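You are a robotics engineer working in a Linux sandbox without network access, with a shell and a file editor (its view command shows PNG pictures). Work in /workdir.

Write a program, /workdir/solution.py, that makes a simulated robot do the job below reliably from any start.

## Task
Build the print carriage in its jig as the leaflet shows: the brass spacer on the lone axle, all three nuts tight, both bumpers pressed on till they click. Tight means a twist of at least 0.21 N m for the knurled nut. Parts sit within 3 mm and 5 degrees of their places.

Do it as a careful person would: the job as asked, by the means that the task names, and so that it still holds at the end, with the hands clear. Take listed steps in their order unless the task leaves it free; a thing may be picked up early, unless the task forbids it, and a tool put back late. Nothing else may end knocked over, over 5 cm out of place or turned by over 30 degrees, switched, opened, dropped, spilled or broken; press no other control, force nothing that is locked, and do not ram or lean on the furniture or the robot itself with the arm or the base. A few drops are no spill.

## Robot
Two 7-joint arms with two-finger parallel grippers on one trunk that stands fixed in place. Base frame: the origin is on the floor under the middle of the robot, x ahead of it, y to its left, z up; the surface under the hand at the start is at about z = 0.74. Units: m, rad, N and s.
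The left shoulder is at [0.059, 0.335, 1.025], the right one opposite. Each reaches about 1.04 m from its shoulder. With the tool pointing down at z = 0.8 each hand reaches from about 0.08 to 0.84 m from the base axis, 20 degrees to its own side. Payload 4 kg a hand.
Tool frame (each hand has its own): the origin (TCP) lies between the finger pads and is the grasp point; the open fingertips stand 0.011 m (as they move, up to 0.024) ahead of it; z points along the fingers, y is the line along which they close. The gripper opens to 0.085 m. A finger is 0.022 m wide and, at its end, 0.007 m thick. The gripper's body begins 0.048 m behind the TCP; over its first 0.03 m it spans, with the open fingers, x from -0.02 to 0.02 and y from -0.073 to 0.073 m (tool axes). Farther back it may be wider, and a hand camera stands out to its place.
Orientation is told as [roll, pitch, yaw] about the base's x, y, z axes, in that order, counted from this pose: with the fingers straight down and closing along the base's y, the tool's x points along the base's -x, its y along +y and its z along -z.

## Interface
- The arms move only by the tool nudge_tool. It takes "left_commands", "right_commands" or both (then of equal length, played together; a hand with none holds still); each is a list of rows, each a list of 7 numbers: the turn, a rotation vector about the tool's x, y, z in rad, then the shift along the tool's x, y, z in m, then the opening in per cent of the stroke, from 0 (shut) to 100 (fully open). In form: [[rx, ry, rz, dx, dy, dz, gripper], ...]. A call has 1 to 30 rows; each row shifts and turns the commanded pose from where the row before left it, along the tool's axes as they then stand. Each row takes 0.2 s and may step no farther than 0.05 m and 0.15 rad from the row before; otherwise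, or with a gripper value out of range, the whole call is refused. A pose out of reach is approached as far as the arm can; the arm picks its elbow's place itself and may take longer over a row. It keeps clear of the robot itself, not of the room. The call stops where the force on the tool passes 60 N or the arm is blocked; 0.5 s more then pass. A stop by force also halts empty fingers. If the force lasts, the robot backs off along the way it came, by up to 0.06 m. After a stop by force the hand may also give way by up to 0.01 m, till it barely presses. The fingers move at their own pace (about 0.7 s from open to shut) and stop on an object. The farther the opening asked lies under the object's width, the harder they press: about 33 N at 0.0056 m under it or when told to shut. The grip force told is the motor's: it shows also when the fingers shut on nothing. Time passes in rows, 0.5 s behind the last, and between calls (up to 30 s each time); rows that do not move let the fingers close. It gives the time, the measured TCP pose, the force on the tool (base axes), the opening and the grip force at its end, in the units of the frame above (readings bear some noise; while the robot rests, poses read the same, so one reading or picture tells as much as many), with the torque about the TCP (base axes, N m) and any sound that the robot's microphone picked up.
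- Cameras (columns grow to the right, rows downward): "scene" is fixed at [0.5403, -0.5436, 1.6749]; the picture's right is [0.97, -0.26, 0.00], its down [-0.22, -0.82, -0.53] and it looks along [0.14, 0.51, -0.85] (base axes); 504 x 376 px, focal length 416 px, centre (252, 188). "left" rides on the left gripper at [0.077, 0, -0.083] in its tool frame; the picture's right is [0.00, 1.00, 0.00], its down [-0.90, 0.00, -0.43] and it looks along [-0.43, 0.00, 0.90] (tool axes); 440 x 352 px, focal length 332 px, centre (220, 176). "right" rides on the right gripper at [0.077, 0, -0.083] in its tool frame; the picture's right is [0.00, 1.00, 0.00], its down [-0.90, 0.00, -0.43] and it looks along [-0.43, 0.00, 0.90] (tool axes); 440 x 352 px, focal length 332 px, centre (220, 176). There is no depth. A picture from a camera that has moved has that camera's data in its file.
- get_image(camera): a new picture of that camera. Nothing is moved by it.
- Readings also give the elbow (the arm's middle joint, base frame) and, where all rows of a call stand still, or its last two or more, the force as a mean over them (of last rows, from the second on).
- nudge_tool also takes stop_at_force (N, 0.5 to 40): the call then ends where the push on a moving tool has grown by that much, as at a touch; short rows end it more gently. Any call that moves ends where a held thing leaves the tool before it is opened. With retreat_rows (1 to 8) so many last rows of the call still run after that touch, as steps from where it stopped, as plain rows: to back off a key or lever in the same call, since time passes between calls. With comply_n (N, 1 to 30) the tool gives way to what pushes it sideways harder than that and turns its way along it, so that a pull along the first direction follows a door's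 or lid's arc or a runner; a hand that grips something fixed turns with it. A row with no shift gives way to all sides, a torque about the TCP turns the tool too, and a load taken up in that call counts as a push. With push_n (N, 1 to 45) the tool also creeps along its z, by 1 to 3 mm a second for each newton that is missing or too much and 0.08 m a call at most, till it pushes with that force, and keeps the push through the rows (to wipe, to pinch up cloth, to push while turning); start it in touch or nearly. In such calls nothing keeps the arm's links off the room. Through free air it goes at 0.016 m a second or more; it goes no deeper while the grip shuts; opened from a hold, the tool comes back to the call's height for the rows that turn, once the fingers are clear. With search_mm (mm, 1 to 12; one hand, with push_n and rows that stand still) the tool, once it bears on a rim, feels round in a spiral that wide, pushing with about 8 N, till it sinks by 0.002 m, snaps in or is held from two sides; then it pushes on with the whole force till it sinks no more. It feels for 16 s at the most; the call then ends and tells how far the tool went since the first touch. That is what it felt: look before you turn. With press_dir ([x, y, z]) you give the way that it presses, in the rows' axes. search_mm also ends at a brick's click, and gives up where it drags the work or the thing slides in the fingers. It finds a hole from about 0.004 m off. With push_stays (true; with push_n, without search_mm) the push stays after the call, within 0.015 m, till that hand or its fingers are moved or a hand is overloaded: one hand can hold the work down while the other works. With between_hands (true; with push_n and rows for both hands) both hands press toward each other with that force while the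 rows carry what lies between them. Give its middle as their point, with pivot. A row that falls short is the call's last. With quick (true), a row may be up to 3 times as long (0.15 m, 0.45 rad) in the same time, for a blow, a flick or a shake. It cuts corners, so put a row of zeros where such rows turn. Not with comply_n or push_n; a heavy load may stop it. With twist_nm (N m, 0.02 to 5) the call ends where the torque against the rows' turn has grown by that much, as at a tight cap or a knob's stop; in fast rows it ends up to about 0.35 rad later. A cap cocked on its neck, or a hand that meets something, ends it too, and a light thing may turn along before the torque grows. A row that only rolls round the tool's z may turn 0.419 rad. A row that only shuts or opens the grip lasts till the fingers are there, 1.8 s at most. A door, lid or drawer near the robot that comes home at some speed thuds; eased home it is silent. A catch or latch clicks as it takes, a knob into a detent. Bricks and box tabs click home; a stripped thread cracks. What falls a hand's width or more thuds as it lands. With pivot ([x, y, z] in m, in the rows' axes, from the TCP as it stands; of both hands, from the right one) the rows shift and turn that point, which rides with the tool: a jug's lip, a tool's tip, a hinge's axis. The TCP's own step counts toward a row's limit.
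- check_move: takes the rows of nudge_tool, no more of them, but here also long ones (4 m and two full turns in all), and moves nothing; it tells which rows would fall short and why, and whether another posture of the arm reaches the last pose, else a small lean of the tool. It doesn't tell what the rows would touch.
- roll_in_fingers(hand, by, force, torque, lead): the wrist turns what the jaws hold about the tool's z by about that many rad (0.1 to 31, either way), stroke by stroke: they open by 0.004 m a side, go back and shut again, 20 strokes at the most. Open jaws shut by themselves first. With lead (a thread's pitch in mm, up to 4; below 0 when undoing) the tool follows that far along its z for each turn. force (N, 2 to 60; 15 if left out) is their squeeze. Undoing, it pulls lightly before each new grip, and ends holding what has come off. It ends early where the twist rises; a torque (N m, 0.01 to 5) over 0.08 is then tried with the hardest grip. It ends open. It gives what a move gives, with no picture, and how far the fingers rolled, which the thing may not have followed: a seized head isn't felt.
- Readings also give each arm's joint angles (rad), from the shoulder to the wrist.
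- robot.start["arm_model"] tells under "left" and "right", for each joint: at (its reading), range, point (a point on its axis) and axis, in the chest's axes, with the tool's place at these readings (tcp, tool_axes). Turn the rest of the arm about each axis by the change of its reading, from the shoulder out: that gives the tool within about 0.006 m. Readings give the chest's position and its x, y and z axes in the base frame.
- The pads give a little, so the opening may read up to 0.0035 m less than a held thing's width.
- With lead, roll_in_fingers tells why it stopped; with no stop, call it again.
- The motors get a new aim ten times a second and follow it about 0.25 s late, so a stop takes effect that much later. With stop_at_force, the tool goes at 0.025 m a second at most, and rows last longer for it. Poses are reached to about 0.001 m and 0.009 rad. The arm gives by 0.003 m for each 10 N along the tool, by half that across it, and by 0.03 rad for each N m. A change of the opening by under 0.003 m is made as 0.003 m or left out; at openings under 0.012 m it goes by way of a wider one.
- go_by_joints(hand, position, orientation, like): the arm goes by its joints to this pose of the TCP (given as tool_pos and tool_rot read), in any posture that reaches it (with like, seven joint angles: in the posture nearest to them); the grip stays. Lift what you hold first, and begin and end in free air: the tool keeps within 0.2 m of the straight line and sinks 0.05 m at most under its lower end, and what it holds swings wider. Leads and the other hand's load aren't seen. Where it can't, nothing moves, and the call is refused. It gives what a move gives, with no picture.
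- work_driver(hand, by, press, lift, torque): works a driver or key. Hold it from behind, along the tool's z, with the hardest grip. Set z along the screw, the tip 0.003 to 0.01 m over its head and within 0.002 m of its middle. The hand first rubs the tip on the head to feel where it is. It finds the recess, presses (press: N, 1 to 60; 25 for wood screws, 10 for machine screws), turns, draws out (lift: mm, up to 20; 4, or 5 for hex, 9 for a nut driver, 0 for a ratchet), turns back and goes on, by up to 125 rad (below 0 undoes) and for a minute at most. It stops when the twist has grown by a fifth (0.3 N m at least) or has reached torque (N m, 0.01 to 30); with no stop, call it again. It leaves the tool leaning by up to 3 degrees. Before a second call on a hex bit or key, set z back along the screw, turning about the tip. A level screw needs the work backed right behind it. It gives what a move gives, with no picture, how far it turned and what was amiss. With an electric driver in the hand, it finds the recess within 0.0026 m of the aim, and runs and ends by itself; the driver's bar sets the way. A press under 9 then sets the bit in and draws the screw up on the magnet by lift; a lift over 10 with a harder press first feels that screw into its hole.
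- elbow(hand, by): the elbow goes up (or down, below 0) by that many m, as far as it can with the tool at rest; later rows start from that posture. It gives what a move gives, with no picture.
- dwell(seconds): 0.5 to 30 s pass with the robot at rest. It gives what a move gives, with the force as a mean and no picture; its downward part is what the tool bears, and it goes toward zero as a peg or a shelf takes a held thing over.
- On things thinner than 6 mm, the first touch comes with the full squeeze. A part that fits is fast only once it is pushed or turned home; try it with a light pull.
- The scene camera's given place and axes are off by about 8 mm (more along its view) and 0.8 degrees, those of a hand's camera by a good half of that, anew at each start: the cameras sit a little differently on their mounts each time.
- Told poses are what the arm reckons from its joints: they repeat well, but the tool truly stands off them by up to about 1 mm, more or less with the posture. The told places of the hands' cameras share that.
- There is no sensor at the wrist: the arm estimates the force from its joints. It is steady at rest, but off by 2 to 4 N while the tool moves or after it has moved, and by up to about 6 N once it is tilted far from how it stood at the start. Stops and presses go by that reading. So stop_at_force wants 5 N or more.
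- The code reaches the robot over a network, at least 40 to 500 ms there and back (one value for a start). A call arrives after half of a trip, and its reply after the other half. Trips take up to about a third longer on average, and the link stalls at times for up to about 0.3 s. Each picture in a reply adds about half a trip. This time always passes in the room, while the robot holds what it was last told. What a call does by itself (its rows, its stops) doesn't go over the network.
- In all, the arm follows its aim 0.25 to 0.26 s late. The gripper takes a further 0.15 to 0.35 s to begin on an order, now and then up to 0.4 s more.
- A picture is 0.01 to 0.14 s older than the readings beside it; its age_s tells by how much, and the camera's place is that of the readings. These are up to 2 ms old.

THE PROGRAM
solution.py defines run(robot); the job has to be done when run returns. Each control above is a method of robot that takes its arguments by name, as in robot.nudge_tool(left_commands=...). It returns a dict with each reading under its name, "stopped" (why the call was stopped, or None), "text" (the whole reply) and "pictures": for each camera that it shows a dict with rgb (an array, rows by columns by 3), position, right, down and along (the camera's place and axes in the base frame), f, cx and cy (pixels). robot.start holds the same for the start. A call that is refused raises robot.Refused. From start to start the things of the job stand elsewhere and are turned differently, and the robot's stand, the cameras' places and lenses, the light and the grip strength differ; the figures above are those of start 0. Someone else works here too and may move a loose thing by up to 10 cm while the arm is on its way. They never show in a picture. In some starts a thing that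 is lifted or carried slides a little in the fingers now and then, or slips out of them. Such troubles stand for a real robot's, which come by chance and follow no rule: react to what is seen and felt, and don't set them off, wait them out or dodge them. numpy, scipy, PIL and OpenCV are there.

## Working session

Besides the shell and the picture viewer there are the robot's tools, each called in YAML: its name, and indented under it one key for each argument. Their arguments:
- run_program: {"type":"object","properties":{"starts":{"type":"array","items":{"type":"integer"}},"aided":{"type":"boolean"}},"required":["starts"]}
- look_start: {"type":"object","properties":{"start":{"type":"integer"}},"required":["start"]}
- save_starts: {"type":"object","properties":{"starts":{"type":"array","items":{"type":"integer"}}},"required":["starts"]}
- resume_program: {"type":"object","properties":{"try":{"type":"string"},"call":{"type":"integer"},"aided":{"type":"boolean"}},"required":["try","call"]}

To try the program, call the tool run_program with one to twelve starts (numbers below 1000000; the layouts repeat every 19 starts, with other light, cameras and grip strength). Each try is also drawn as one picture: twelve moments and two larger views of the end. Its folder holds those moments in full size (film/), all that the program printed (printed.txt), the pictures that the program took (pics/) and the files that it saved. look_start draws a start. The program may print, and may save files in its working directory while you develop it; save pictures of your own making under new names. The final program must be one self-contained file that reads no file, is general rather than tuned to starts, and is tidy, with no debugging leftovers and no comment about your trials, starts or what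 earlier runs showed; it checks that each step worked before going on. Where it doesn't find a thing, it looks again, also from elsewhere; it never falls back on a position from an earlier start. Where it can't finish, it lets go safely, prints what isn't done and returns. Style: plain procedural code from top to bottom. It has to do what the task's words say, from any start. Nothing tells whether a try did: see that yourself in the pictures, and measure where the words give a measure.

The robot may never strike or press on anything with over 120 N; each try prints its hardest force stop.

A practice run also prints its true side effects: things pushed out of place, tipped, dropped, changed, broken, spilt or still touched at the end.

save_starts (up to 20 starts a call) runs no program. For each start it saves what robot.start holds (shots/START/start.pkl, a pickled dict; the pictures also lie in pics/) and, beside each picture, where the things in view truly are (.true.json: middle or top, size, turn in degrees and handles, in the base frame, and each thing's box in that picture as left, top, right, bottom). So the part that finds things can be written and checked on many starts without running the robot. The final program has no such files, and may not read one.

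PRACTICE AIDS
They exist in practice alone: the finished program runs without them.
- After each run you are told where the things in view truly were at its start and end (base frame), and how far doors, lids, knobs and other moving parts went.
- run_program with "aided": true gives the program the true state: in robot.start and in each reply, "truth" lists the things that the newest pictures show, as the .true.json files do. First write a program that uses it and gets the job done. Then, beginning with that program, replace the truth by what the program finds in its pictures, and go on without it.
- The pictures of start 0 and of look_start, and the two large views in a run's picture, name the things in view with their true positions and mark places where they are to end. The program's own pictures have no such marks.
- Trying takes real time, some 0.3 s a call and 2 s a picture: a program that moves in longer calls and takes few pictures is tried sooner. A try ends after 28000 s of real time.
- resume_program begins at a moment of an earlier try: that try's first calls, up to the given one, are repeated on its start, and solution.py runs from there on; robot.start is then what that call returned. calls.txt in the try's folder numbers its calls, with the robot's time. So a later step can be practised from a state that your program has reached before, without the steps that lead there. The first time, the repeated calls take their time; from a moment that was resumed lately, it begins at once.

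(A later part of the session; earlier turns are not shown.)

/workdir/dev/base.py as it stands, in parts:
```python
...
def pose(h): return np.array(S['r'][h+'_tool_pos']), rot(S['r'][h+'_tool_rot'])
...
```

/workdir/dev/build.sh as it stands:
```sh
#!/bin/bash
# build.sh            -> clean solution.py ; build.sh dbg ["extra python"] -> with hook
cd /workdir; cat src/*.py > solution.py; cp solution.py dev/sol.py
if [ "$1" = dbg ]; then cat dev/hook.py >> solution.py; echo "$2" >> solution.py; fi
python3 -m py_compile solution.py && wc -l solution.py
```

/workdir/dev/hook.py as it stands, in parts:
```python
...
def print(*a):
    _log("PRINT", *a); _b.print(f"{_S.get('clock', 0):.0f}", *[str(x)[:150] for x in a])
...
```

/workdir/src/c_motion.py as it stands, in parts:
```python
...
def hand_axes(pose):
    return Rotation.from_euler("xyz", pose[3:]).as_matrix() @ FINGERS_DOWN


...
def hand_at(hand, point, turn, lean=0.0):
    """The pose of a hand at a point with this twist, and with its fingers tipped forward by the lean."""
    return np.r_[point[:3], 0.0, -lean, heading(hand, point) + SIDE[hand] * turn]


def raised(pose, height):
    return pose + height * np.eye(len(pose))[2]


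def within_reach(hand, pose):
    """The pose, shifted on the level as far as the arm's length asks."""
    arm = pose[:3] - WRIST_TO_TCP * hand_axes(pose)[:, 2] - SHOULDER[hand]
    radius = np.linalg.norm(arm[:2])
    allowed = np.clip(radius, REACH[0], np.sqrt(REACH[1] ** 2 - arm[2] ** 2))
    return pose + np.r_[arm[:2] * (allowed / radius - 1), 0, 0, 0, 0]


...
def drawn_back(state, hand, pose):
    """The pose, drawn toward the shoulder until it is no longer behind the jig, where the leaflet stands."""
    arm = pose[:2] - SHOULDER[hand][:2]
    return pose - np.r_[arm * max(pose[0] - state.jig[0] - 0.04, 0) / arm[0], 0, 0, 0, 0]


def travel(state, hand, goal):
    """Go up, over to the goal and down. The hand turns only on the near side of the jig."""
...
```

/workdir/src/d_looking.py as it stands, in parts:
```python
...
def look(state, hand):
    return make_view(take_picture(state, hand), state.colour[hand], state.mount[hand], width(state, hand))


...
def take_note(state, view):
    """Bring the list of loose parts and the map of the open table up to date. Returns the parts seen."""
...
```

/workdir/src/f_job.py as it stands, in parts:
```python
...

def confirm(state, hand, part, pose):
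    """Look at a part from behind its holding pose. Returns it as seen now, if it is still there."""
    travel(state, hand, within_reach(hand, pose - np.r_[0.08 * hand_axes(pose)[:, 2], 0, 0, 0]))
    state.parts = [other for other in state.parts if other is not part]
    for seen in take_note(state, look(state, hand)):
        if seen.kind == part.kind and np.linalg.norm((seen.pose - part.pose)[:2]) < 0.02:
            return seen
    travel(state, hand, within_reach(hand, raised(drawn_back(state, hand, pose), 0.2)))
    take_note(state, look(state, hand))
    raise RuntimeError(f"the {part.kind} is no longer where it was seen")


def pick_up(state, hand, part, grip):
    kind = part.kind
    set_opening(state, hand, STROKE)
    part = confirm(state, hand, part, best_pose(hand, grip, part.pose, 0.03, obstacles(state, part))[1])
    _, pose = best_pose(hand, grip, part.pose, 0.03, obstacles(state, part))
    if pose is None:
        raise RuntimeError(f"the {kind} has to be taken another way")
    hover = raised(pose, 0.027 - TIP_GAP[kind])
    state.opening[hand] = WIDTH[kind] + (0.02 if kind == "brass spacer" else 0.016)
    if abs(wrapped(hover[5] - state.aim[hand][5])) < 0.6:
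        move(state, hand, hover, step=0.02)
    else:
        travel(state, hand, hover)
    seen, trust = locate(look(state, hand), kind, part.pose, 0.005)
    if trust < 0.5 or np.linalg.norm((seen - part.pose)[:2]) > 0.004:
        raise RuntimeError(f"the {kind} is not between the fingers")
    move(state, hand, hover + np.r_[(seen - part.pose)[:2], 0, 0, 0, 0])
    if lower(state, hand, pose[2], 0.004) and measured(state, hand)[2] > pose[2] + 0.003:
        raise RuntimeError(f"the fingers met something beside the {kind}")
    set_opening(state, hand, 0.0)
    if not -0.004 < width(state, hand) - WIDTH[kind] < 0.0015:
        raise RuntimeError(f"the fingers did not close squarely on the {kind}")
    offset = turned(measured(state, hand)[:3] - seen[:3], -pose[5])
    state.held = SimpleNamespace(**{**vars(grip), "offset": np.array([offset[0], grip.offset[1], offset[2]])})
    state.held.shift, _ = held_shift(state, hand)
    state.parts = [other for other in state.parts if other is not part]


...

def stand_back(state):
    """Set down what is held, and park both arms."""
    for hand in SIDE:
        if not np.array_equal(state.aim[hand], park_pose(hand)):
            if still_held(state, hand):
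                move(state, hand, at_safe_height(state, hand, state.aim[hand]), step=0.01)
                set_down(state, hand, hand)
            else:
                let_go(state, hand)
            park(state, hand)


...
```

View /workdir/runs/011_start2/film.png

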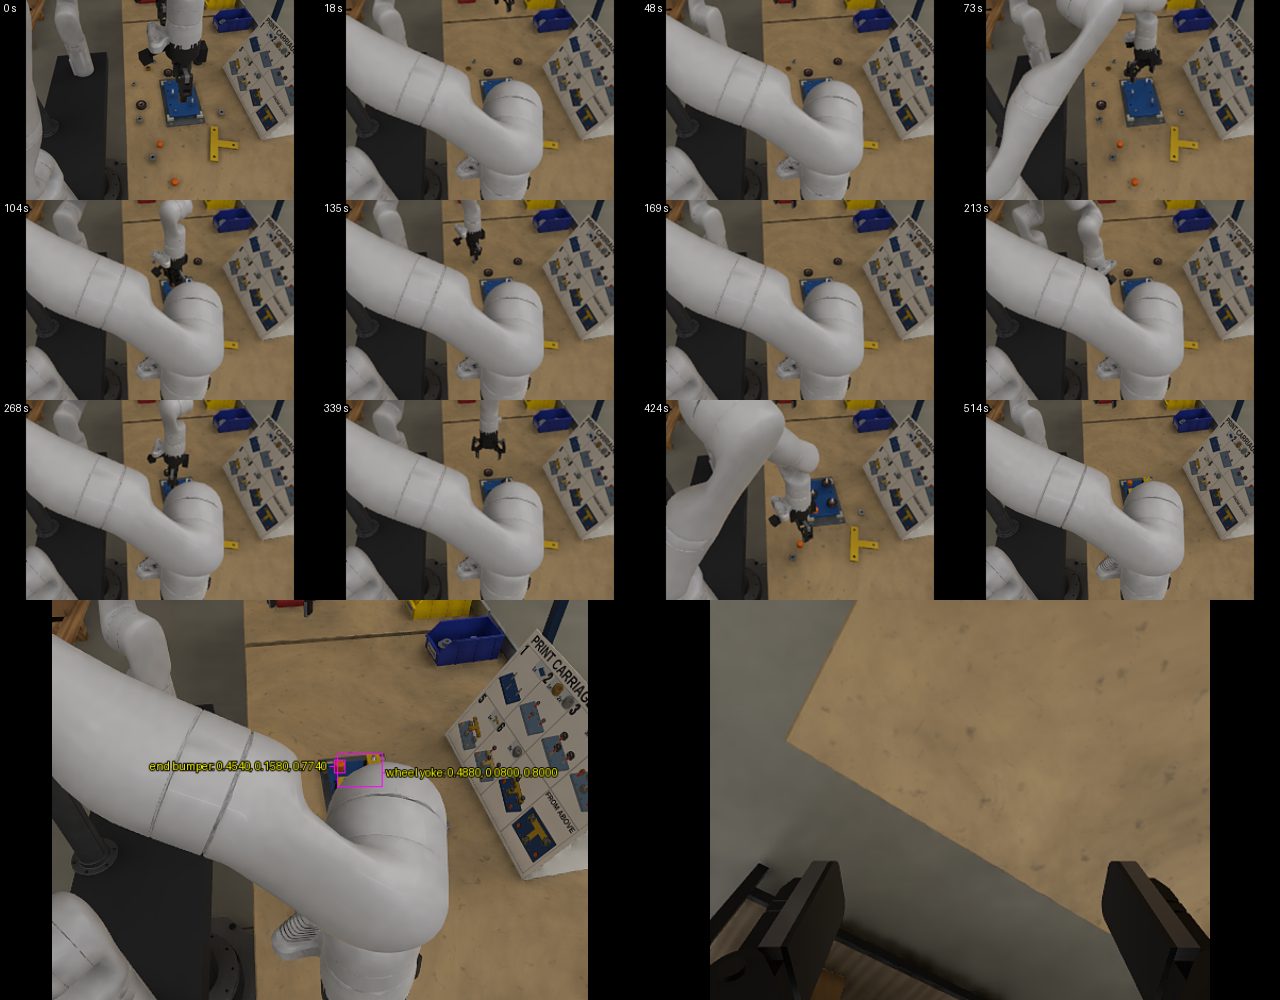

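```bash
cd /workdir; python3 - <<'E'
p='src/f_job.py'; s=open(p).read()
a=s.index("def confirm"); b=s.index("def pick_up")
s=s[:a]+'''def look_round(state, hand, lost):
    """Strike off a part that is not where it was seen, and look at the place from higher up."""
    state.parts = [part for part in state.parts if part is not lost]
    above = hand_at(hand, raised(lost.pose[:3], 0.22), 0.3, 0.15)
    travel(state, hand, within_reach(hand, drawn_back(state, hand, above)))
    take_note(state, look(state, hand))


def confirm(state, hand, part, pose):
    """Look at a part from behind its holding pose. Returns it as seen now, if it is still there."""
    travel(state, hand, within_reach(hand, pose - np.r_[0.08 * hand_axes(pose)[:, 2], 0, 0, 0]))
    state.parts = [other for other in state.parts if other is not part]
    for seen in take_note(state, look(state, hand)):
        if seen.kind == part.kind and np.linalg.norm((seen.pose - part.pose)[:2]) < 0.02:
            return seen
    look_round(state, hand, part)
    raise RuntimeError(f"the {part.kind} is no longer where it was seen")


'''+s[b:]
s=s.replace('''        raise RuntimeError(f"the {kind} is not between the fingers")''','''        look_round(state, hand, part)
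        raise RuntimeError(f"the {kind} is not between the fingers")''')
s=s.replace('''        stand_back(state)
    except (RuntimeError, robot.Refused)''','''        stand_back(state)
        travel(state, "right", hand_at("right", raised(state.jig[:3], 0.17) - [0.06, 0.04, 0], 0.3))
    except (RuntimeError, robot.Refused)''')
open(p,'w').write(s)
E
dev/build.sh dbg '_STOP="nut"'
```

```text
1075 solution.py
```

run_program:
  starts: [0,9,12,5,16,8,7,13]
  aided: true

```text
start 0: the program ran to its end; ended at 417 s after 280 calls; force stops 0; side effects: none; picture: runs/012_start0/film.png
truly, at the start (base frame, m): round wheel spacer middle [0.598, 0.277, 0.746], turned -155.0 degrees; guide wheel middle [0.748, 0.269, 0.747], turned 178.0 degrees; round wheel spacer middle [0.483, 0.271, 0.746], turned -159.0 degrees; guide wheel middle [0.475, 0.174, 0.747], turned -142.0 degrees; hex wheel spacer middle [0.624, 0.396, 0.746], turned -141.0 degrees; guide wheel middle [0.739, 0.147, 0.747], turned 34.0 degrees; wheel yoke middle [0.615, -0.295, 0.745], turned 50.0 degrees; knurled nut middle [0.766, -0.017, 0.749], turned 80.0 degrees; knurled nut middle [0.533, 0.017, 0.749], turned -54.0 degrees; knurled nut middle [0.876, -0.289, 0.749], turned 56.0 degrees; end bumper middle [0.456, -0.119, 0.75], turned -20.0 degrees; end bumper middle [0.506, -0.061, 0.75], turned -159.0 degrees; carriage plate middle [0.64, -0.02, 0.783], turned -90.0 degrees
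truly, at the end (base frame, m): round wheel spacer middle [0.674, -0.079, 0.77], turned 174.0 degrees; guide wheel middle [0.675, 0.038, 0.783], turned 163.0 degrees; guide wheel middle [0.674, -0.079, 0.783], turned -99.0 degrees; guide wheel middle [0.604, -0.02, 0.783], turned -12.0 degrees; wheel yoke middle [0.639, -0.021, 0.8], turned -90.0 degrees; knurled nut middle [0.766, -0.017, 0.749], turned 80.0 degrees; knurled nut middle [0.533, 0.017, 0.749], turned -54.0 degrees; knurled nut middle [0.876, -0.289, 0.749], turned 56.0 degrees; end bumper middle [0.604, 0.058, 0.774], turned 149.0 degrees; end bumper middle [0.604, -0.098, 0.774], turned -168.0 degrees; carriage plate middle [0.64, -0.02, 0.783], turned -90.0 degrees; leaflet middle [0.961, 0.029, 0.873], turned -80.0 degrees
101 The brass spacer is not seen on its seat.
150 Trying again: the round spacer is not between the fingers.
417 Not done: nuts

start 9: the program ran to its end; ended at 637 s after 374 calls; force stops 0; side effects: none; picture: runs/012_start9/film.png
truly, at the start (base frame, m): round wheel spacer middle [0.762, 0.27, 0.746], turned 168.0 degrees; guide wheel middle [0.835, 0.182, 0.747], turned 25.0 degrees; round wheel spacer middle [0.668, 0.237, 0.746], turned -84.0 degrees; guide wheel middle [0.581, 0.322, 0.747], turned 132.0 degrees; hex wheel spacer middle [0.56, 0.036, 0.746], turned 106.0 degrees; guide wheel middle [0.545, 0.225, 0.747], turned -102.0 degrees; wheel yoke middle [0.815, -0.2, 0.745], turned 93.0 degrees; knurled nut middle [0.576, -0.109, 0.749], turned 172.0 degrees; knurled nut middle [0.606, -0.158, 0.749], turned -79.0 degrees; knurled nut middle [0.529, -0.248, 0.749], turned -156.0 degrees; end bumper middle [0.543, 0.163,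 0.75], turned -154.0 degrees; end bumper middle [0.5, -0.055, 0.75], turned -112.0 degrees; carriage plate middle [0.69, 0.03, 0.783], turned -90.0 degrees
truly, at the end (base frame, m): guide wheel middle [0.725, -0.027, 0.783], turned -5.0 degrees; guide wheel middle [0.654, 0.03, 0.783], turned 116.0 degrees; guide wheel middle [0.724, 0.089, 0.783], turned -146.0 degrees; wheel yoke middle [0.689, 0.03, 0.8], turned -90.0 degrees; knurled nut middle [0.576, -0.109, 0.749], turned 172.0 degrees; knurled nut middle [0.606, -0.158, 0.749], turned -79.0 degrees; knurled nut middle [0.529, -0.248, 0.749], turned -156.0 degrees; end bumper middle [0.654, 0.108, 0.774], turned -154.0 degrees; end bumper middle [0.654, -0.048, 0.774], turned 44.0 degrees; carriage plate middle [0.69, 0.03, 0.783], turned -90.0 degrees; leaflet middle [1.039, 0.118, 0.873], turned -101.0 degrees
345 Trying again: the right hand does not reach the seat.
504 Trying again: the bumper does not click.
507 Trying again: the right hand fell short of its goal.
637 Not done: nuts

start 12: the program ran to its end; ended at 503 s after 316 calls; force stops 0; side effects: none; picture: runs/012_start12/film.png
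truly, at the start (base frame, m): round wheel spacer middle [0.677, 0.335, 0.746], turned 165.0 degrees; guide wheel middle [0.506, -0.065, 0.747], turned 124.0 degrees; round wheel spacer middle [0.749, 0.15, 0.746], turned -134.0 degrees; guide wheel middle [0.609, 0.249, 0.747], turned 78.0 degrees; hex wheel spacer middle [0.535, 0.239, 0.746], turned -77.0 degrees; guide wheel middle [0.769, -0.025, 0.747], turned 170.0 degrees; wheel yoke middle [0.917, -0.264, 0.745], turned -64.0 degrees; knurled nut middle [0.748, -0.197, 0.749], turned -55.0 degrees; knurled nut middle [0.563, -0.349, 0.749], turned -174.0 degrees; knurled nut middle [0.493, -0.303, 0.749], turned 13.0 degrees; end bumper middle [0.594, -0.247, 0.75], turned -51.0 degrees; end bumper middle [0.647, -0.462, 0.75], turned 116.0 degrees; carriage plate middle [0.64, -0.02, 0.783], turned -90.0 degrees
truly, at the end (base frame, m): guide wheel middle [0.604, -0.02, 0.783], turned 75.0 degrees; round wheel spacer middle [0.674, -0.078, 0.77], turned -164.0 degrees; guide wheel middle [0.673, 0.038, 0.783], turned 63.0 degrees; guide wheel middle [0.674, -0.078, 0.783], turned 172.0 degrees; wheel yoke middle [0.638, -0.019, 0.8], turned -90.0 degrees; knurled nut middle [0.748, -0.197, 0.749], turned -55.0 degrees; knurled nut middle [0.563, -0.349, 0.749], turned -174.0 degrees; knurled nut middle [0.493, -0.303, 0.749], turned 13.0 degrees; end bumper middle [0.604, 0.058, 0.774], turned -22.0 degrees; end bumper middle [0.604, -0.098, 0.774], turned 145.0 degrees; carriage plate middle [0.64, -0.02, 0.783], turned -90.0 degrees; leaflet middle [0.956, 0.098, 0.873], turned -101.0 degrees
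252 Trying again: the wheel is not between the fingers.
503 Not done: nuts

start 5: the program ran to its end; ended at 474 s after 287 calls; force stops 0; side effects: none; picture: runs/012_start5/film.png
truly, at the start (base frame, m): round wheel spacer middle [0.281, -0.103, 0.746], turned -55.0 degrees; guide wheel middle [0.638, 0.178, 0.747], turned 7.0 degrees; round wheel spacer middle [0.565, 0.224, 0.746], turned -15.0 degrees; guide wheel middle [0.43, 0.234, 0.747], turned -157.0 degrees; hex wheel spacer middle [0.317, 0.129, 0.746], turned 161.0 degrees; guide wheel middle [0.379, 0.412, 0.747], turned -76.0 degrees; wheel yoke middle [0.356, -0.305, 0.745], turned 14.0 degrees; knurled nut middle [0.638, -0.029, 0.749], turned -104.0 degrees; knurled nut middle [0.327, 0.01, 0.749], turned -50.0 degrees; knurled nut middle [0.381, -0.129, 0.749], turned -135.0 degrees; end bumper middle [0.329, -0.05, 0.75], turned -64.0 degrees; end bumper middle [0.654, -0.082, 0.75], turned -165.0 degrees; carriage plate middle [0.49, 0.03, 0.783], turned -90.0 degrees; cam roller middle [0.827, -0.485, 0.768], turned -115.0 degrees; leaflet middle [0.787, -0.041, 0.873], turned -92.0 degrees
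truly, at the end (base frame, m): guide wheel middle [0.454, 0.029, 0.783], turned -8.0 degrees; guide wheel middle [0.524, -0.028, 0.783], turned 177.0 degrees; guide wheel middle [0.523, 0.087, 0.783], turned -119.0 degrees; wheel yoke middle [0.488, 0.029, 0.8], turned -90.0 degrees; knurled nut middle [0.638, -0.029, 0.749], turned -104.0 degrees; knurled nut middle [0.327, 0.01, 0.749], turned -50.0 degrees; knurled nut middle [0.381, -0.129, 0.749], turned -135.0 degrees; end bumper middle [0.454, 0.108, 0.774], turned -34.0 degrees; end bumper middle [0.454, -0.048, 0.774], turned -150.0 degrees; carriage plate middle [0.49, 0.03, 0.783], turned -90.0 degrees; leaflet middle [0.787, -0.041, 0.873], turned -92.0 degrees
280 Trying again: there is no room to set the wheel down.
474 Not done: nuts

start 16: the program ran to its end; ended at 427 s after 269 calls; force stops 0; side effects: none; picture: runs/012_start16/film.png
truly, at the start (base frame, m): round wheel spacer middle [0.626, 0.158, 0.746], turned 153.0 degrees; guide wheel middle [0.321, 0.094, 0.747], turned 113.0 degrees; round wheel spacer middle [0.357, 0.326, 0.746], turned -38.0 degrees; guide wheel middle [0.466, 0.555, 0.747], turned 158.0 degrees; hex wheel spacer middle [0.458, 0.396, 0.746], turned -179.0 degrees; guide wheel middle [0.528, 0.373, 0.747], turned -56.0 degrees; wheel yoke middle [0.528, -0.264, 0.745], turned 2.0 degrees; knurled nut middle [0.62, 0.229, 0.749], turned -130.0 degrees; knurled nut middle [0.404, -0.051, 0.749], turned 39.0 degrees; knurled nut middle [0.601, -0.067, 0.749], turned -52.0 degrees; end bumper middle [0.298, -0.03, 0.75], turned -152.0 degrees; end bumper middle [0.663, -0.148, 0.75], turned 179.0 degrees; carriage plate middle [0.49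, 0.13, 0.783], turned -90.0 degrees; leaflet middle [0.808, 0.219, 0.873], turned -101.0 degrees
truly, at the end (base frame, m): guide wheel middle [0.523, 0.072, 0.783], turned 71.0 degrees; guide wheel middle [0.524, 0.188, 0.783], turned 113.0 degrees; guide wheel middle [0.454, 0.13, 0.783], turned -82.0 degrees; wheel yoke middle [0.488, 0.131, 0.8], turned -90.0 degrees; knurled nut middle [0.62, 0.229, 0.749], turned -130.0 degrees; knurled nut middle [0.404, -0.051, 0.749], turned 39.0 degrees; knurled nut middle [0.601, -0.067, 0.749], turned -52.0 degrees; end bumper middle [0.454, 0.052, 0.774], turned 28.0 degrees; end bumper middle [0.454, 0.208, 0.774], turned -151.0 degrees; carriage plate middle [0.49, 0.13, 0.783], turned -90.0 degrees; leaflet middle [0.808, 0.219, 0.873], turned -101.0 degrees
427 Not done: nuts

start 8: the program ran to its end; ended at 417 s after 268 calls; force stops 0; side effects: none; picture: runs/012_start8/film.png
truly, at the start (base frame, m): round wheel spacer middle [0.433, 0.492, 0.746], turned 9.0 degrees; guide wheel middle [0.439, 0.063, 0.747], turned -151.0 degrees; round wheel spacer middle [0.584, 0.486, 0.746], turned 89.0 degrees; guide wheel middle [0.621, 0.346, 0.747], turned -7.0 degrees; hex wheel spacer middle [0.469, 0.415, 0.746], turned 155.0 degrees; guide wheel middle [0.623, 0.426, 0.747], turned 39.0 degrees; wheel yoke middle [0.662, -0.225, 0.745], turned 114.0 degrees; knurled nut middle [0.679, -0.064, 0.749], turned -72.0 degrees; knurled nut middle [0.517, -0.32, 0.749], turned -145.0 degrees; knurled nut middle [0.394, -0.147, 0.749], turned 46.0 degrees; end bumper middle [0.491, 0.225, 0.75], turned -3.0 degrees; end bumper middle [0.584, -0.06, 0.75], turned -120.0 degrees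; carriage plate middle [0.59, 0.13, 0.783], turned -90.0 degrees
truly, at the end (base frame, m): guide wheel middle [0.624, 0.072, 0.783], turned -136.0 degrees; guide wheel middle [0.554, 0.13, 0.783], turned -37.0 degrees; guide wheel middle [0.624, 0.188, 0.783], turned 24.0 degrees; wheel yoke middle [0.587, 0.129, 0.8], turned -90.0 degrees; knurled nut middle [0.679, -0.064, 0.749], turned -72.0 degrees; knurled nut middle [0.517, -0.32, 0.749], turned -145.0 degrees; knurled nut middle [0.394, -0.147, 0.749], turned 46.0 degrees; end bumper middle [0.554, 0.208, 0.774], turned 12.0 degrees; end bumper middle [0.554, 0.052, 0.774], turned -105.0 degrees; carriage plate middle [0.59, 0.13, 0.783], turned -90.0 degrees; leaflet middle [0.93, 0.063, 0.873], turned -87.0 degrees
112 The brass spacer is not seen on its seat.
417 Not done: nuts

start 7: the program ran to its end; ended at 554 s after 300 calls; force stops 0; side effects: none; picture: runs/012_start7/film.png
truly, at the start (base frame, m): round wheel spacer middle [0.602, 0.259, 0.746], turned 132.0 degrees; guide wheel middle [0.404, -0.213, 0.747], turned 169.0 degrees; round wheel spacer middle [0.374, 0.113, 0.746], turned 136.0 degrees; guide wheel middle [0.406, 0.011, 0.747], turned 2.0 degrees; hex wheel spacer middle [0.416, 0.171, 0.746], turned 19.0 degrees; guide wheel middle [0.544, 0.159, 0.747], turned -153.0 degrees; wheel yoke middle [0.483, -0.4, 0.745], turned -134.0 degrees; knurled nut middle [0.38, -0.086, 0.749], turned -49.0 degrees; knurled nut middle [0.504, -0.276, 0.749], turned 29.0 degrees; knurled nut middle [0.741, -0.241, 0.749], turned -143.0 degrees; end bumper middle [0.339, -0.225, 0.75], turned 137.0 degrees; end bumper middle [0.322, -0.343, 0.75], turned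 81.0 degrees; carriage plate middle [0.54, -0.07, 0.783], turned -90.0 degrees
truly, at the end (base frame, m): guide wheel middle [0.504, -0.071, 0.783], turned 171.0 degrees; guide wheel middle [0.575, -0.128, 0.783], turned -14.0 degrees; guide wheel middle [0.574, -0.012, 0.783], turned -168.0 degrees; wheel yoke middle [0.539, -0.07, 0.8], turned -90.0 degrees; knurled nut middle [0.38, -0.086, 0.749], turned -49.0 degrees; knurled nut middle [0.504, -0.276, 0.749], turned 29.0 degrees; knurled nut middle [0.741, -0.241, 0.749], turned -143.0 degrees; end bumper middle [0.504, 0.008, 0.774], turned -29.0 degrees; end bumper middle [0.504, -0.148, 0.774], turned -101.0 degrees; carriage plate middle [0.54, -0.07, 0.783], turned -90.0 degrees; leaflet middle [0.858, 0.058, 0.873], turned -71.0 degrees
404 Trying again: the bumper does not click.
554 Not done: nuts

start 13: the program ran to its end; ended at 535 s after 294 calls; force stops 0; side effects: none; picture: runs/012_start13/film.png
truly, at the start (base frame, m): round wheel spacer middle [0.726, 0.13, 0.746], turned -77.0 degrees; guide wheel middle [0.409, 0.398, 0.747], turned -44.0 degrees; round wheel spacer middle [0.512, 0.306, 0.746], turned 30.0 degrees; guide wheel middle [0.708, 0.242, 0.747], turned 97.0 degrees; hex wheel spacer middle [0.567, 0.353, 0.746], turned -108.0 degrees; guide wheel middle [0.68, 0.412, 0.747], turned 87.0 degrees; wheel yoke middle [0.429, -0.011, 0.745], turned 1.0 degrees; knurled nut middle [0.616, -0.389, 0.749], turned -38.0 degrees; knurled nut middle [0.523, -0.259, 0.749], turned -82.0 degrees; knurled nut middle [0.606, -0.12, 0.749], turned 22.0 degrees; end bumper middle [0.475, -0.198, 0.75], turned -8.0 degrees; end bumper middle [0.585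, -0.183, 0.75], turned 0.0 degrees; carriage plate middle [0.59, 0.08, 0.783], turned -90.0 degrees
truly, at the end (base frame, m): guide wheel middle [0.554, 0.08, 0.783], turned 163.0 degrees; guide wheel middle [0.624, 0.022, 0.783], turned 82.0 degrees; guide wheel middle [0.624, 0.138, 0.783], turned 58.0 degrees; wheel yoke middle [0.588, 0.08, 0.8], turned -90.0 degrees; knurled nut middle [0.616, -0.389, 0.749], turned -38.0 degrees; knurled nut middle [0.523, -0.259, 0.749], turned -82.0 degrees; knurled nut middle [0.606, -0.12, 0.749], turned 22.0 degrees; end bumper middle [0.554, 0.002, 0.774], turned 7.0 degrees; end bumper middle [0.554, 0.158, 0.774], turned 15.0 degrees; carriage plate middle [0.59, 0.08, 0.783], turned -90.0 degrees; leaflet middle [0.888, 0.03, 0.873], turned -95.0 degrees
384 Trying again: the bumper does not click.
535 Not done: nuts
```

```bash
cd /workdir
for s in 7 13 9; do echo "== $s"; grep "push_n\|PRINT\|BRING_OVER.*0.078" runs/012_start$s/log.txt | cut -c1-235; done; for s in 0 12 5 16 8; do echo "== $s"; grep "push_n" runs/012_start$s/log.txt | cut -c1-205; done
```

```text
== 7
 134.0 #70    . nudge l 2 {'push_n': 12} [0.5027, -0.0706, 0.7888] [0.007, -0.016, -0.532] F [12.1, 1.4, 8.5] w 0.0227 the left tool went since the first touch: [-0.0018, -0.0007, -0.0005]
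 219.4 #121   . nudge l 2 {'push_n': 12} [0.5726, -0.1265, 0.7901] [-0.007, -0.026, -0.262] F [-1.0, 0.5, 1.5] w 0.0208 the left tool went since the first touch: [-0.0022, 0.0012, -0.0004] stopped in row 2 (left hand): it sank and bear
 366.5 #217 BRING_OVER  right (-0.036,0.078,0) -> 0.793 [0.0s]
 369.7 #218   . nudge r 2 {'push_n': 25} [0.5047, 0.0082, 0.794] [0.002, 0.0, 0.26] F [2.9, 1.4, 2.3] w 0.0224 the right tool went since the first touch: [0.0, 0.0001, -0.0076] stopped in row 2 (right hand): it sank and bears again, or
 386.9 #219   . nudge r 2 {'push_n': 45} [0.5045, 0.0073, 0.7941] [0.004, -0.002, 0.259] F [-0.1, 2.9, 13.7] w 0.0224 the right tool went since the first touch: [0.0001, -0.0008, -0.0001]
 403.8 #220   . nudge r 2 {'push_n': 45} [0.5044, 0.0076, 0.7941] [0.0, -0.002, 0.255] F [-0.6, -0.4, 10.2] w 0.0224 the right tool went since the first touch: [-0.0001, 0.0002, 0.0]
 403.8 #220 PRINT Trying again: the bumper does not click.
 440.1 #243 BRING_OVER  left (-0.036,0.078,0) -> 0.7922 [0.0s]
 458.4 #244   . nudge l 2 {'push_n': 25} [0.5037, 0.0077, 0.7933] [0.0, -0.01, -0.264] F [-0.9, 0.7, 15.1] w 0.0227 the left tool went since the first touch: [-0.0008, 0.0003, -0.0001]
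 466.8 #245   . nudge l 2 {'push_n': 45} [0.5051, 0.0078, 0.7883] [0.002, 0.002, -0.262] F [-1.1, 0.5, 2.6] w 0.0224 the left tool went since the first touch: [0.0015, -0.0001, -0.005] heard: snap stopped in row 2 (left hand): it sank 
 502.6 #268 BRING_OVER  right (-0.036,-0.078,0) -> 0.793 [0.1s]
 506.8 #269   . nudge r 2 {'push_n': 25} [0.5044, -0.1482, 0.7927] [0.0, -0.005, 0.005] F [3.4, 4.4, 3.2] w 0.0224 the right tool went since the first touch: [-0.001, 0.0, -0.0096] heard: snap stopped in row 2 (right hand): it sank and
 553.5 #300 PRINT Not done: nuts
== 13
 332.6 #211 BRING_OVER  right (-0.036,-0.078,0) -> 0.7932 [0.0s]
 350.6 #212   . nudge r 2 {'push_n': 25} [0.5553, 0.002, 0.7942] [0.0, -0.002, 0.248] F [-2.9, -0.9, 11.3] w 0.0228 the right tool went since the first touch: [0.0002, -0.0008, -0.0001]
 367.5 #213   . nudge r 2 {'push_n': 45} [0.5538, 0.0014, 0.7944] [0.009, -0.017, 0.223] F [6.9, 7.0, 7.2] w 0.0228 the right tool went since the first touch: [-0.0015, -0.0004, 0.0001]
 384.4 #214   . nudge r 2 {'push_n': 45} [0.5559, 0.0031, 0.794] [-0.014, 0.019, 0.227] F [-1.8, 2.2, 6.0] w 0.0228 the right tool went since the first touch: [0.002, 0.0015, 0.0]
 384.4 #214 PRINT Trying again: the bumper does not click.
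 419.3 #237 BRING_OVER  right (-0.036,-0.078,0) -> 0.7928 [0.0s]
 424.0 #238   . nudge r 2 {'push_n': 25} [0.554, 0.0021, 0.7929] [0.004, 0.004, 0.269] F [-0.2, -1.4, 0.8] w 0.0228 the right tool went since the first touch: [-0.0004, -0.0008, -0.0101] heard: snap stopped in row 2 (right hand): it sa
 456.6 #261 BRING_OVER  left (-0.036,0.078,0) -> 0.7954 [0.0s]
 474.6 #262   . nudge l 2 {'push_n': 25} [0.5533, 0.1576, 0.7965] [-0.005, -0.018, -0.004] F [11.4, 2.5, 3.7] w 0.0225 the left tool went since the first touch: [-0.0006, -0.0001, 0.0]
 486.0 #263   . nudge l 2 {'push_n': 45} [0.5548, 0.1577, 0.7882] [0.002, 0.056, 0.0] F [-0.9, 0.2, -0.3] w 0.0219 the left tool went since the first touch: [0.0016, 0.0001, -0.0083] heard: snap stopped in row 2 (left hand): it sank an
 534.7 #294 PRINT Not done: nuts
== 9
 144.3 #95    . nudge l 2 {'push_n': 12} [0.7225, 0.0885, 0.7895] [-0.005, -0.026, 0.004] F [0.5, 0.3, 1.8] w 0.0205 the left tool went since the first touch: [-0.0023, 0.0009, -0.0003] stopped in row 2 (left hand): it sank and bears a
 252.3 #163   . nudge l 2 {'push_n': 12} [0.6539, 0.031, 0.8003] [-0.011, 0.003, -0.022] F [-0.6, -0.3, 2.4] w 0.0436 the left tool went since the first touch: [-0.0006, 0.0014, 0.0001] stopped in row 2 (left hand): it sank and bears a
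 290.2 #189   . nudge l 2 {'push_n': 12} [0.7231, 0.0887, 0.8002] [-0.003, -0.004, -0.009] F [-0.8, -1.4, 1.8] w 0.0432 the left tool went since the first touch: [-0.0009, 0.0009, -0.0179] stopped in row 2 (left hand): it sank and bear
 344.6 #225 PRINT Trying again: the right hand does not reach the seat.
 414.2 #272 BRING_OVER  left (-0.036,0.078,0) -> 0.7918 [0.0s]
 417.2 #273   . nudge l 2 {'push_n': 25} [0.6521, 0.1084, 0.7927] [0.004, -0.004, 0.005] F [0.7, -0.6, 2.3] w 0.0228 the left tool went since the first touch: [-0.0001, -0.0001, -0.0076] stopped in row 2 (left hand): it sank and bears 
 427.1 #274   . nudge l 2 {'push_n': 45} [0.6513, 0.1082, 0.7883] [0.003, -0.038, 0.009] F [-2.3, -0.1, 5.0] w 0.0228 the left tool went since the first touch: [-0.0009, -0.0001, -0.0046] heard: snap stopped in row 2 (left hand): it sa
 460.7 #297 BRING_OVER  right (-0.036,-0.078,0) -> 0.7942 [0.0s]
 470.3 #298   . nudge r 2 {'push_n': 25} [0.6544, -0.049, 0.7954] [0.023, -0.028, -0.014] F [-1.1, 1.2, 1.1] w 0.0228 the right tool went since the first touch: [-0.0002, -0.0016, 0.0] stopped in row 2 (right hand): it sank and bears a
 487.5 #299   . nudge r 2 {'push_n': 45} [0.6541, -0.0473, 0.795] [0.01, -0.033, -0.021] F [-0.7, -8.2, 8.2] w 0.0228 the right tool went since the first touch: [-0.0003, 0.0016, -0.0001]
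 504.3 #300   . nudge r 2 {'push_n': 45} [0.6539, -0.0497, 0.7954] [0.042, -0.044, -0.012] F [6.6, 13.9, 4.9] w 0.0228 the right tool went since the first touch: [0.0, -0.0023, 0.0001]
 504.3 #300 PRINT Trying again: the bumper does not click.
 506.6 #301 PRINT Trying again: the right hand fell short of its goal.
 539.1 #324 BRING_OVER  right (-0.036,-0.078,0) -> 0.7929 [0.1s]
 543.3 #325   . nudge r 2 {'push_n': 25} [0.6538, -0.0485, 0.7942] [-0.005, 0.0, -0.005] F [0.0, -2.3, 1.2] w 0.0224 the right tool went since the first touch: [0.0, -0.0003, -0.0079] stopped in row 2 (right hand): it sank and bears ag
 552.0 #326   . nudge r 2 {'push_n': 45} [0.6551, -0.0476, 0.7878] [-0.002, 0.002, -0.012] F [-2.6, -0.5, 3.7] w 0.0221 the right tool went since the first touch: [0.0012, 0.0006, -0.0061] heard: snap stopped in row 2 (right hand): it 
 637.0 #374 PRINT Not done: nuts
== 0
 330.2 #225   . nudge r 2 {'push_n': 25} [0.6036, -0.0984, 0.7928] [-0.003, -0.009, -0.002] F [-0.1, -0.2, -2.5] w 0.0226 the right tool went since the first touch: [-0.0003, 0.0004, -0.0091] heard: snap s
 366.7 #249   . nudge r 2 {'push_n': 25} [0.6033, 0.0573, 0.7974] [0.001, -0.005, 0.258] F [-1.3, 1.9, 2.5] w 0.0218 the right tool went since the first touch: [-0.0011, -0.0001, -0.0093] heard: snap stopp
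== 12
 137.7 #90    . nudge l 2 {'push_n': 12} [0.6726, 0.0393, 0.7893] [-0.005, -0.011, 0.004] F [-1.0, 0.2, 0.8] w 0.0209 the left tool went since the first touch: [-0.0025, 0.0013, -0.0003] stopped in row 2 (
 231.3 #141   . nudge l 2 {'push_n': 12} [0.6731, 0.0375, 0.7996] [0.002, -0.023, 0.014] F [14.3, 6.3, 6.8] w 0.0436 the left tool went since the first touch: [-0.0015, -0.0005, -0.0003]
 383.8 #244   . nudge r 2 {'push_n': 25} [0.6042, -0.0985, 0.7925] [0.002, 0.002, -0.005] F [-1.8, 0.5, 0.5] w 0.0229 the right tool went since the first touch: [-0.0004, -0.0006, -0.0091] heard: snap stop
 417.5 #268   . nudge r 2 {'push_n': 25} [0.6044, 0.0577, 0.7923] [0.0, 0.002, 0.265] F [-0.6, -0.8, 0.2] w 0.0229 the right tool went since the first touch: [-0.0005, -0.0009, -0.0097] heard: snap stopped
== 5
 369.6 #230   . nudge r 2 {'push_n': 25} [0.4534, -0.0496, 0.7957] [0.009, -0.018, 0.255] F [2.6, 5.1, 12.0] w 0.0223 the right tool went since the first touch: [-0.0008, -0.0007, -0.0001]
 381.8 #231   . nudge r 2 {'push_n': 45} [0.4541, -0.049, 0.7877] [-0.002, 0.004, 0.26] F [0.7, 0.4, 2.5] w 0.022 the right tool went since the first touch: [0.0005, 0.0009, -0.0078] heard: snap stopped in
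 416.8 #255   . nudge r 2 {'push_n': 25} [0.454, 0.1068, 0.7923] [0.0, 0.003, 0.52] F [-0.6, 0.7, 1.3] w 0.0229 the right tool went since the first touch: [-0.0008, -0.0003, -0.0093] heard: snap stopped in
== 16
 119.7 #68    . nudge l 2 {'push_n': 12} [0.4522, 0.1304, 0.79] [-0.014, 0.003, 0.518] F [0.1, 0.0, 2.9] w 0.0227 the left tool went since the first touch: [-0.0003, 0.0011, -0.0001] stopped in row 2 (left
 331.2 #213   . nudge r 2 {'push_n': 25} [0.454, 0.2081, 0.7913] [-0.006, 0.005, 0.519] F [0.1, 1.0, 0.2] w 0.0227 the right tool went since the first touch: [-0.0001, 0.0001, -0.0089] heard: snap stopped 
 369.9 #237   . nudge r 2 {'push_n': 25} [0.4552, 0.0527, 0.7926] [-0.004, -0.004, 0.262] F [1.2, 0.5, 0.6] w 0.0224 the right tool went since the first touch: [0.0002, 0.0002, -0.0091] heard: snap stopped
== 8
 326.9 #211   . nudge r 2 {'push_n': 25} [0.5531, 0.0511, 0.7939] [0.012, -0.021, 0.25] F [9.7, 13.1, 2.7] w 0.0228 the right tool went since the first touch: [-0.001, -0.0009, 0.0]
 335.4 #212   . nudge r 2 {'push_n': 45} [0.5548, 0.0532, 0.7898] [-0.03, 0.065, 0.248] F [0.3, 1.5, 0.9] w 0.0232 the right tool went since the first touch: [0.0016, 0.0023, -0.004] heard: snap stopped in
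 369.3 #237   . nudge l 2 {'push_n': 25} [0.5538, 0.2082, 0.7929] [0.0, -0.003, 0.26] F [-2.8, 0.3, 1.0] w 0.0228 the left tool went since the first touch: [-0.0005, 0.0006, -0.0092] heard: snap stopped in
```

```bash
cd /workdir; for s in 0 9 12 5 16 8 7 13; do echo "== $s"; grep "HELD_SHIFT" runs/012_start$s/log.txt | sed 's/.*(\[//; s/\]*) \[.*//; s/\],/,/' | python3 -c "
import sys
r=[[float(x) for x in l.split(',')] for l in sys.stdin]
print(' '.join(f'({a*1000:.1f},{b*1000:.1f}|{t:.2f})' for a,b,c,t in r))"; grep -B1 "SEEN_SEATED" runs/012_start$s/log.txt | grep locate | awk '{printf "%s:%s ", substr($4,1,3), $NF}'; echo; grep CALIB runs/012_start$s/log.txt | cut -c25-140; done
```

```text
== 0
(-0.3,-0.3|0.45) (0.2,-0.0|0.71) (-0.3,0.0|0.66) (-0.2,-0.4|0.62) (-0.4,-0.1|0.68) (-0.2,-0.6|0.55) (-0.0,-0.0|0.86) (0.2,0.4|0.78) (-0.3,0.4|0.87) (-0.6,0.3|0.80) (0.0,-0.0|0.86) (0.1,-0.4|0.80) (0.9,-0.5|0.65) (0.7,-0.2|0.61) (0.2,0.4|0.61) (-1.9,-0.6|0.87) (0.3,-0.2|0.88) (1.2,-0.4|0.93)
bra:0.44 rou:0.70 rou:0.70 whe:0.88 whe:0.90 whe:0.85 bum:0.65 bum:0.60 yok:0.84 
 ([0.0019, -0.0011, -0.0003, -0.0026, -0.0033, -0.0092],[0.6397, -0.0203, 0.764, 0.0006],0.9143) [0.3s]
 ([-0.0026, 0.0022, 0.0051, 0.0095, 0.0028, -0.0044],[0.64, -0.0211, 0.764, -0.0022],0.9128) [0.3s]
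== 9
(-0.4,-0.1|0.68) (-0.9,-0.5|0.84) (-0.2,-0.4|0.66) (-0.5,-0.5|0.60) (-0.3,-0.2|0.67) (-0.3,0.1|0.71) (-0.0,0.5|0.62) (-0.2,-0.5|0.89) (0.2,-0.4|0.86) (-0.0,-0.2|0.84) (-0.4,-0.5|0.88) (0.2,-0.4|0.82) (-0.2,0.4|0.81) (0.4,0.6|0.82) (0.1,0.4|0.84) (0.6,-0.3|0.59) (1.3,-0.4|0.57) (0.1,-0.1|0.61) (-0.2,0.6|0.60) (0.4,0.5|0.61) (1.0,0.6|0.53) (0.2,-0.2|0.87) (0.1,-0.1|0.84) (-0.1,-0.1|0.90)
bra:0.51 rou:0.67 rou:0.64 whe:0.88 whe:0.88 whe:0.85 bum:0.77 bum:0.85 yok:0.95 
 ([0.0004, -0.0033, 0.0008, -0.0013, -0.0007, -0.0006],[0.6904, 0.0298, 0.764, -0.0028],0.9232) [0.3s]
 ([0.0001, 0.0035, 0.0067, 0.0006, -0.0001, 0.0061],[0.6899, 0.0304, 0.764, -0.0039],0.9581) [0.4s]
== 12
(-0.5,-0.7|0.62) (-0.5,0.2|0.86) (-0.2,-0.1|0.66) (0.0,-0.5|0.54) (0.4,-0.1|0.65) (0.2,0.1|0.67) (-0.5,0.1|0.88) (-0.4,-0.0|0.83) (-0.0,0.1|0.84) (0.1,0.1|0.87) (0.1,-0.1|0.91) (0.1,0.6|0.92) (0.1,0.7|0.95) (0.4,0.4|0.82) (-0.1,0.3|0.69) (0.1,0.4|0.64) (-0.5,0.5|0.71) (-0.3,-0.4|1.00) (0.1,-0.2|1.00) (0.4,-0.1|0.86)
bra:0.51 rou:0.67 rou:0.74 whe:0.86 whe:0.89 whe:0.87 bum:0.73 bum:0.69 yok:0.89 
 ([0.0047, -0.0056, 0.0013, -0.0083, -0.0039, 0.0016],[0.641, -0.0203, 0.764, -0.003],0.9003) [0.3s]
 ([0.0019, 0.0041, -0.0106, 0.0019, -0.0022, -0.0012],[0.6404, -0.0197, 0.764, -0.0002],0.9589) [0.3s]
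== 5
(-0.2,-0.5|0.46) (-0.2,-0.5|0.84) (0.0,-0.1|0.68) (-0.4,-0.3|0.61) (-0.3,0.3|0.60) (-1.6,-0.6|0.60) (0.1,0.1|0.85) (-0.0,-0.1|0.83) (0.3,-0.4|0.89) (0.0,-0.1|0.87) (-0.1,-0.1|0.80) (-0.5,0.1|0.89) (-0.1,0.1|0.79) (0.2,-0.5|0.68) (-0.4,-0.7|0.58) (0.3,-0.8|0.64) (1.1,-0.5|0.56) (-0.1,0.4|0.88) (0.0,-0.6|0.93)
bra:0.56 rou:0.61 rou:0.63 whe:0.85 whe:0.87 whe:0.87 bum:0.71 bum:0.65 yok:0.92 
 ([-0.0031, -0.0021, 0.0026, -0.0046, 0.009, -0.0047],[0.4901, 0.0299, 0.764, 0.0001],0.8953) [0.3s]
 ([-0.0008, 0.0007, 0.0003, -0.0039, -0.0029, 0.01],[0.4901, 0.0287, 0.764, -0.0026],0.9487) [0.3s]
== 16
(-0.1,-0.5|0.43) (0.5,-0.5|0.73) (0.1,-0.8|0.68) (0.3,-0.8|0.53) (-0.3,-0.4|0.67) (0.1,-0.9|0.55) (0.4,-0.6|0.89) (0.4,-0.5|0.82) (0.2,-0.2|0.81) (0.5,-0.6|0.85) (0.1,-0.3|0.82) (-0.1,-0.2|0.86) (0.3,-0.1|0.66) (0.1,0.4|0.69) (0.1,-0.3|0.68) (-1.9,0.0|0.59) (0.1,0.4|0.88) (-0.6,-0.2|0.88)
bra:0.55 rou:0.64 rou:0.62 whe:0.90 whe:0.88 whe:0.84 bum:1.00 bum:1.00 yok:0.95 
 ([-0.0, -0.0011, 0.0099, -0.009, 0.0076, 0.0023],[0.4893, 0.1295, 0.764, 0.0038],0.912) [0.3s]
 ([-0.0018, -0.0003, -0.0004, -0.0043, 0.0004, -0.0039],[0.4892, 0.1298, 0.764, -0.0021],0.9462) [0.3s]
== 8
(-0.0,-0.2|0.65) (0.6,0.0|0.76) (-0.3,-0.2|0.57) (-0.3,0.1|0.55) (-0.4,-0.2|0.59) (-0.3,-0.2|0.61) (-0.1,-0.1|0.84) (0.0,-0.1|0.81) (-0.1,0.1|0.82) (0.1,-0.0|0.89) (-0.2,-0.1|0.85) (-0.5,0.1|0.84) (0.1,-0.7|0.59) (-0.6,-0.7|0.65) (0.5,0.1|0.58) (0.3,-0.1|0.63) (0.2,-0.1|0.91) (-0.9,-0.9|0.90)
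bra:0.47 rou:0.70 rou:0.70 whe:0.88 whe:0.85 whe:0.86 bum:0.83 bum:0.92 yok:0.88 
 ([0.0024, 0.003, 0.0053, -0.0015, 0.0043, 0.0023],[0.5903, 0.1295, 0.764, -0.0004],0.9143) [0.3s]
 ([0.0019, 0.0025, 0.0, 0.0, 0.0032, 0.0072],[0.59, 0.1295, 0.764, -0.0033],0.9504) [0.3s]
== 7
(-0.4,0.2|0.65) (0.1,-0.3|0.68) (-0.3,-0.3|0.62) (0.6,-0.2|0.46) (-0.2,-0.2|0.65) (-0.3,-0.1|0.56) (-0.1,-0.2|0.86) (0.1,-0.1|0.73) (0.1,-0.3|0.88) (0.1,-0.2|0.89) (-0.1,-0.1|0.84) (0.0,-0.2|0.87) (-0.0,0.1|0.74) (1.6,-0.0|0.55) (0.1,0.1|0.62) (-0.3,-0.0|0.59) (0.2,-0.0|0.74) (1.4,-0.2|0.58) (0.4,0.2|0.93) (-0.1,-0.2|0.93)
bra:0.56 rou:0.69 rou:0.71 whe:0.87 whe:0.86 whe:0.87 bum:0.83 bum:0.70 yok:0.92 
 ([0.005, -0.0029, 0.0043, -0.0075, -0.0031, 0.0015],[0.541, -0.0703, 0.764, 0.0007],0.9064) [0.3s]
 ([-0.0024, -0.0004, 0.0027, -0.0073, 0.0052, 0.0003],[0.5412, -0.0704, 0.764, -0.0005],0.9517) [0.3s]
== 13
(-1.0,-0.2|0.76) (-0.7,-0.5|0.76) (-0.1,-0.3|0.69) (-0.3,-0.1|0.60) (0.3,0.0|0.58) (0.3,-0.7|0.68) (-0.1,0.1|0.85) (-0.1,-0.2|0.89) (-0.2,0.3|0.90) (-0.3,-0.1|0.89) (-0.1,0.1|0.84) (-0.5,-0.0|0.87) (-0.2,-0.0|0.65) (1.2,0.1|0.50) (0.1,0.1|0.70) (0.1,-0.0|0.65) (-0.1,-0.2|0.70) (-0.3,-0.1|0.61) (-0.1,-0.3|0.90) (-0.3,-0.1|0.97)
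bra:0.58 rou:0.66 rou:0.67 whe:0.88 whe:0.88 whe:0.88 bum:0.83 bum:0.74 yok:0.96 
 ([-0.0059, -0.0039, -0.0033, -0.0002, -0.0032, -0.0012],[0.5897, 0.0803, 0.764, -0.0017],0.9081) [0.3s]
 ([-0.0033, -0.0028, 0.0013, -0.0012, 0.0013, 0.0004],[0.5899, 0.0805, 0.764, 0.0009],0.9492) [0.3s]
```

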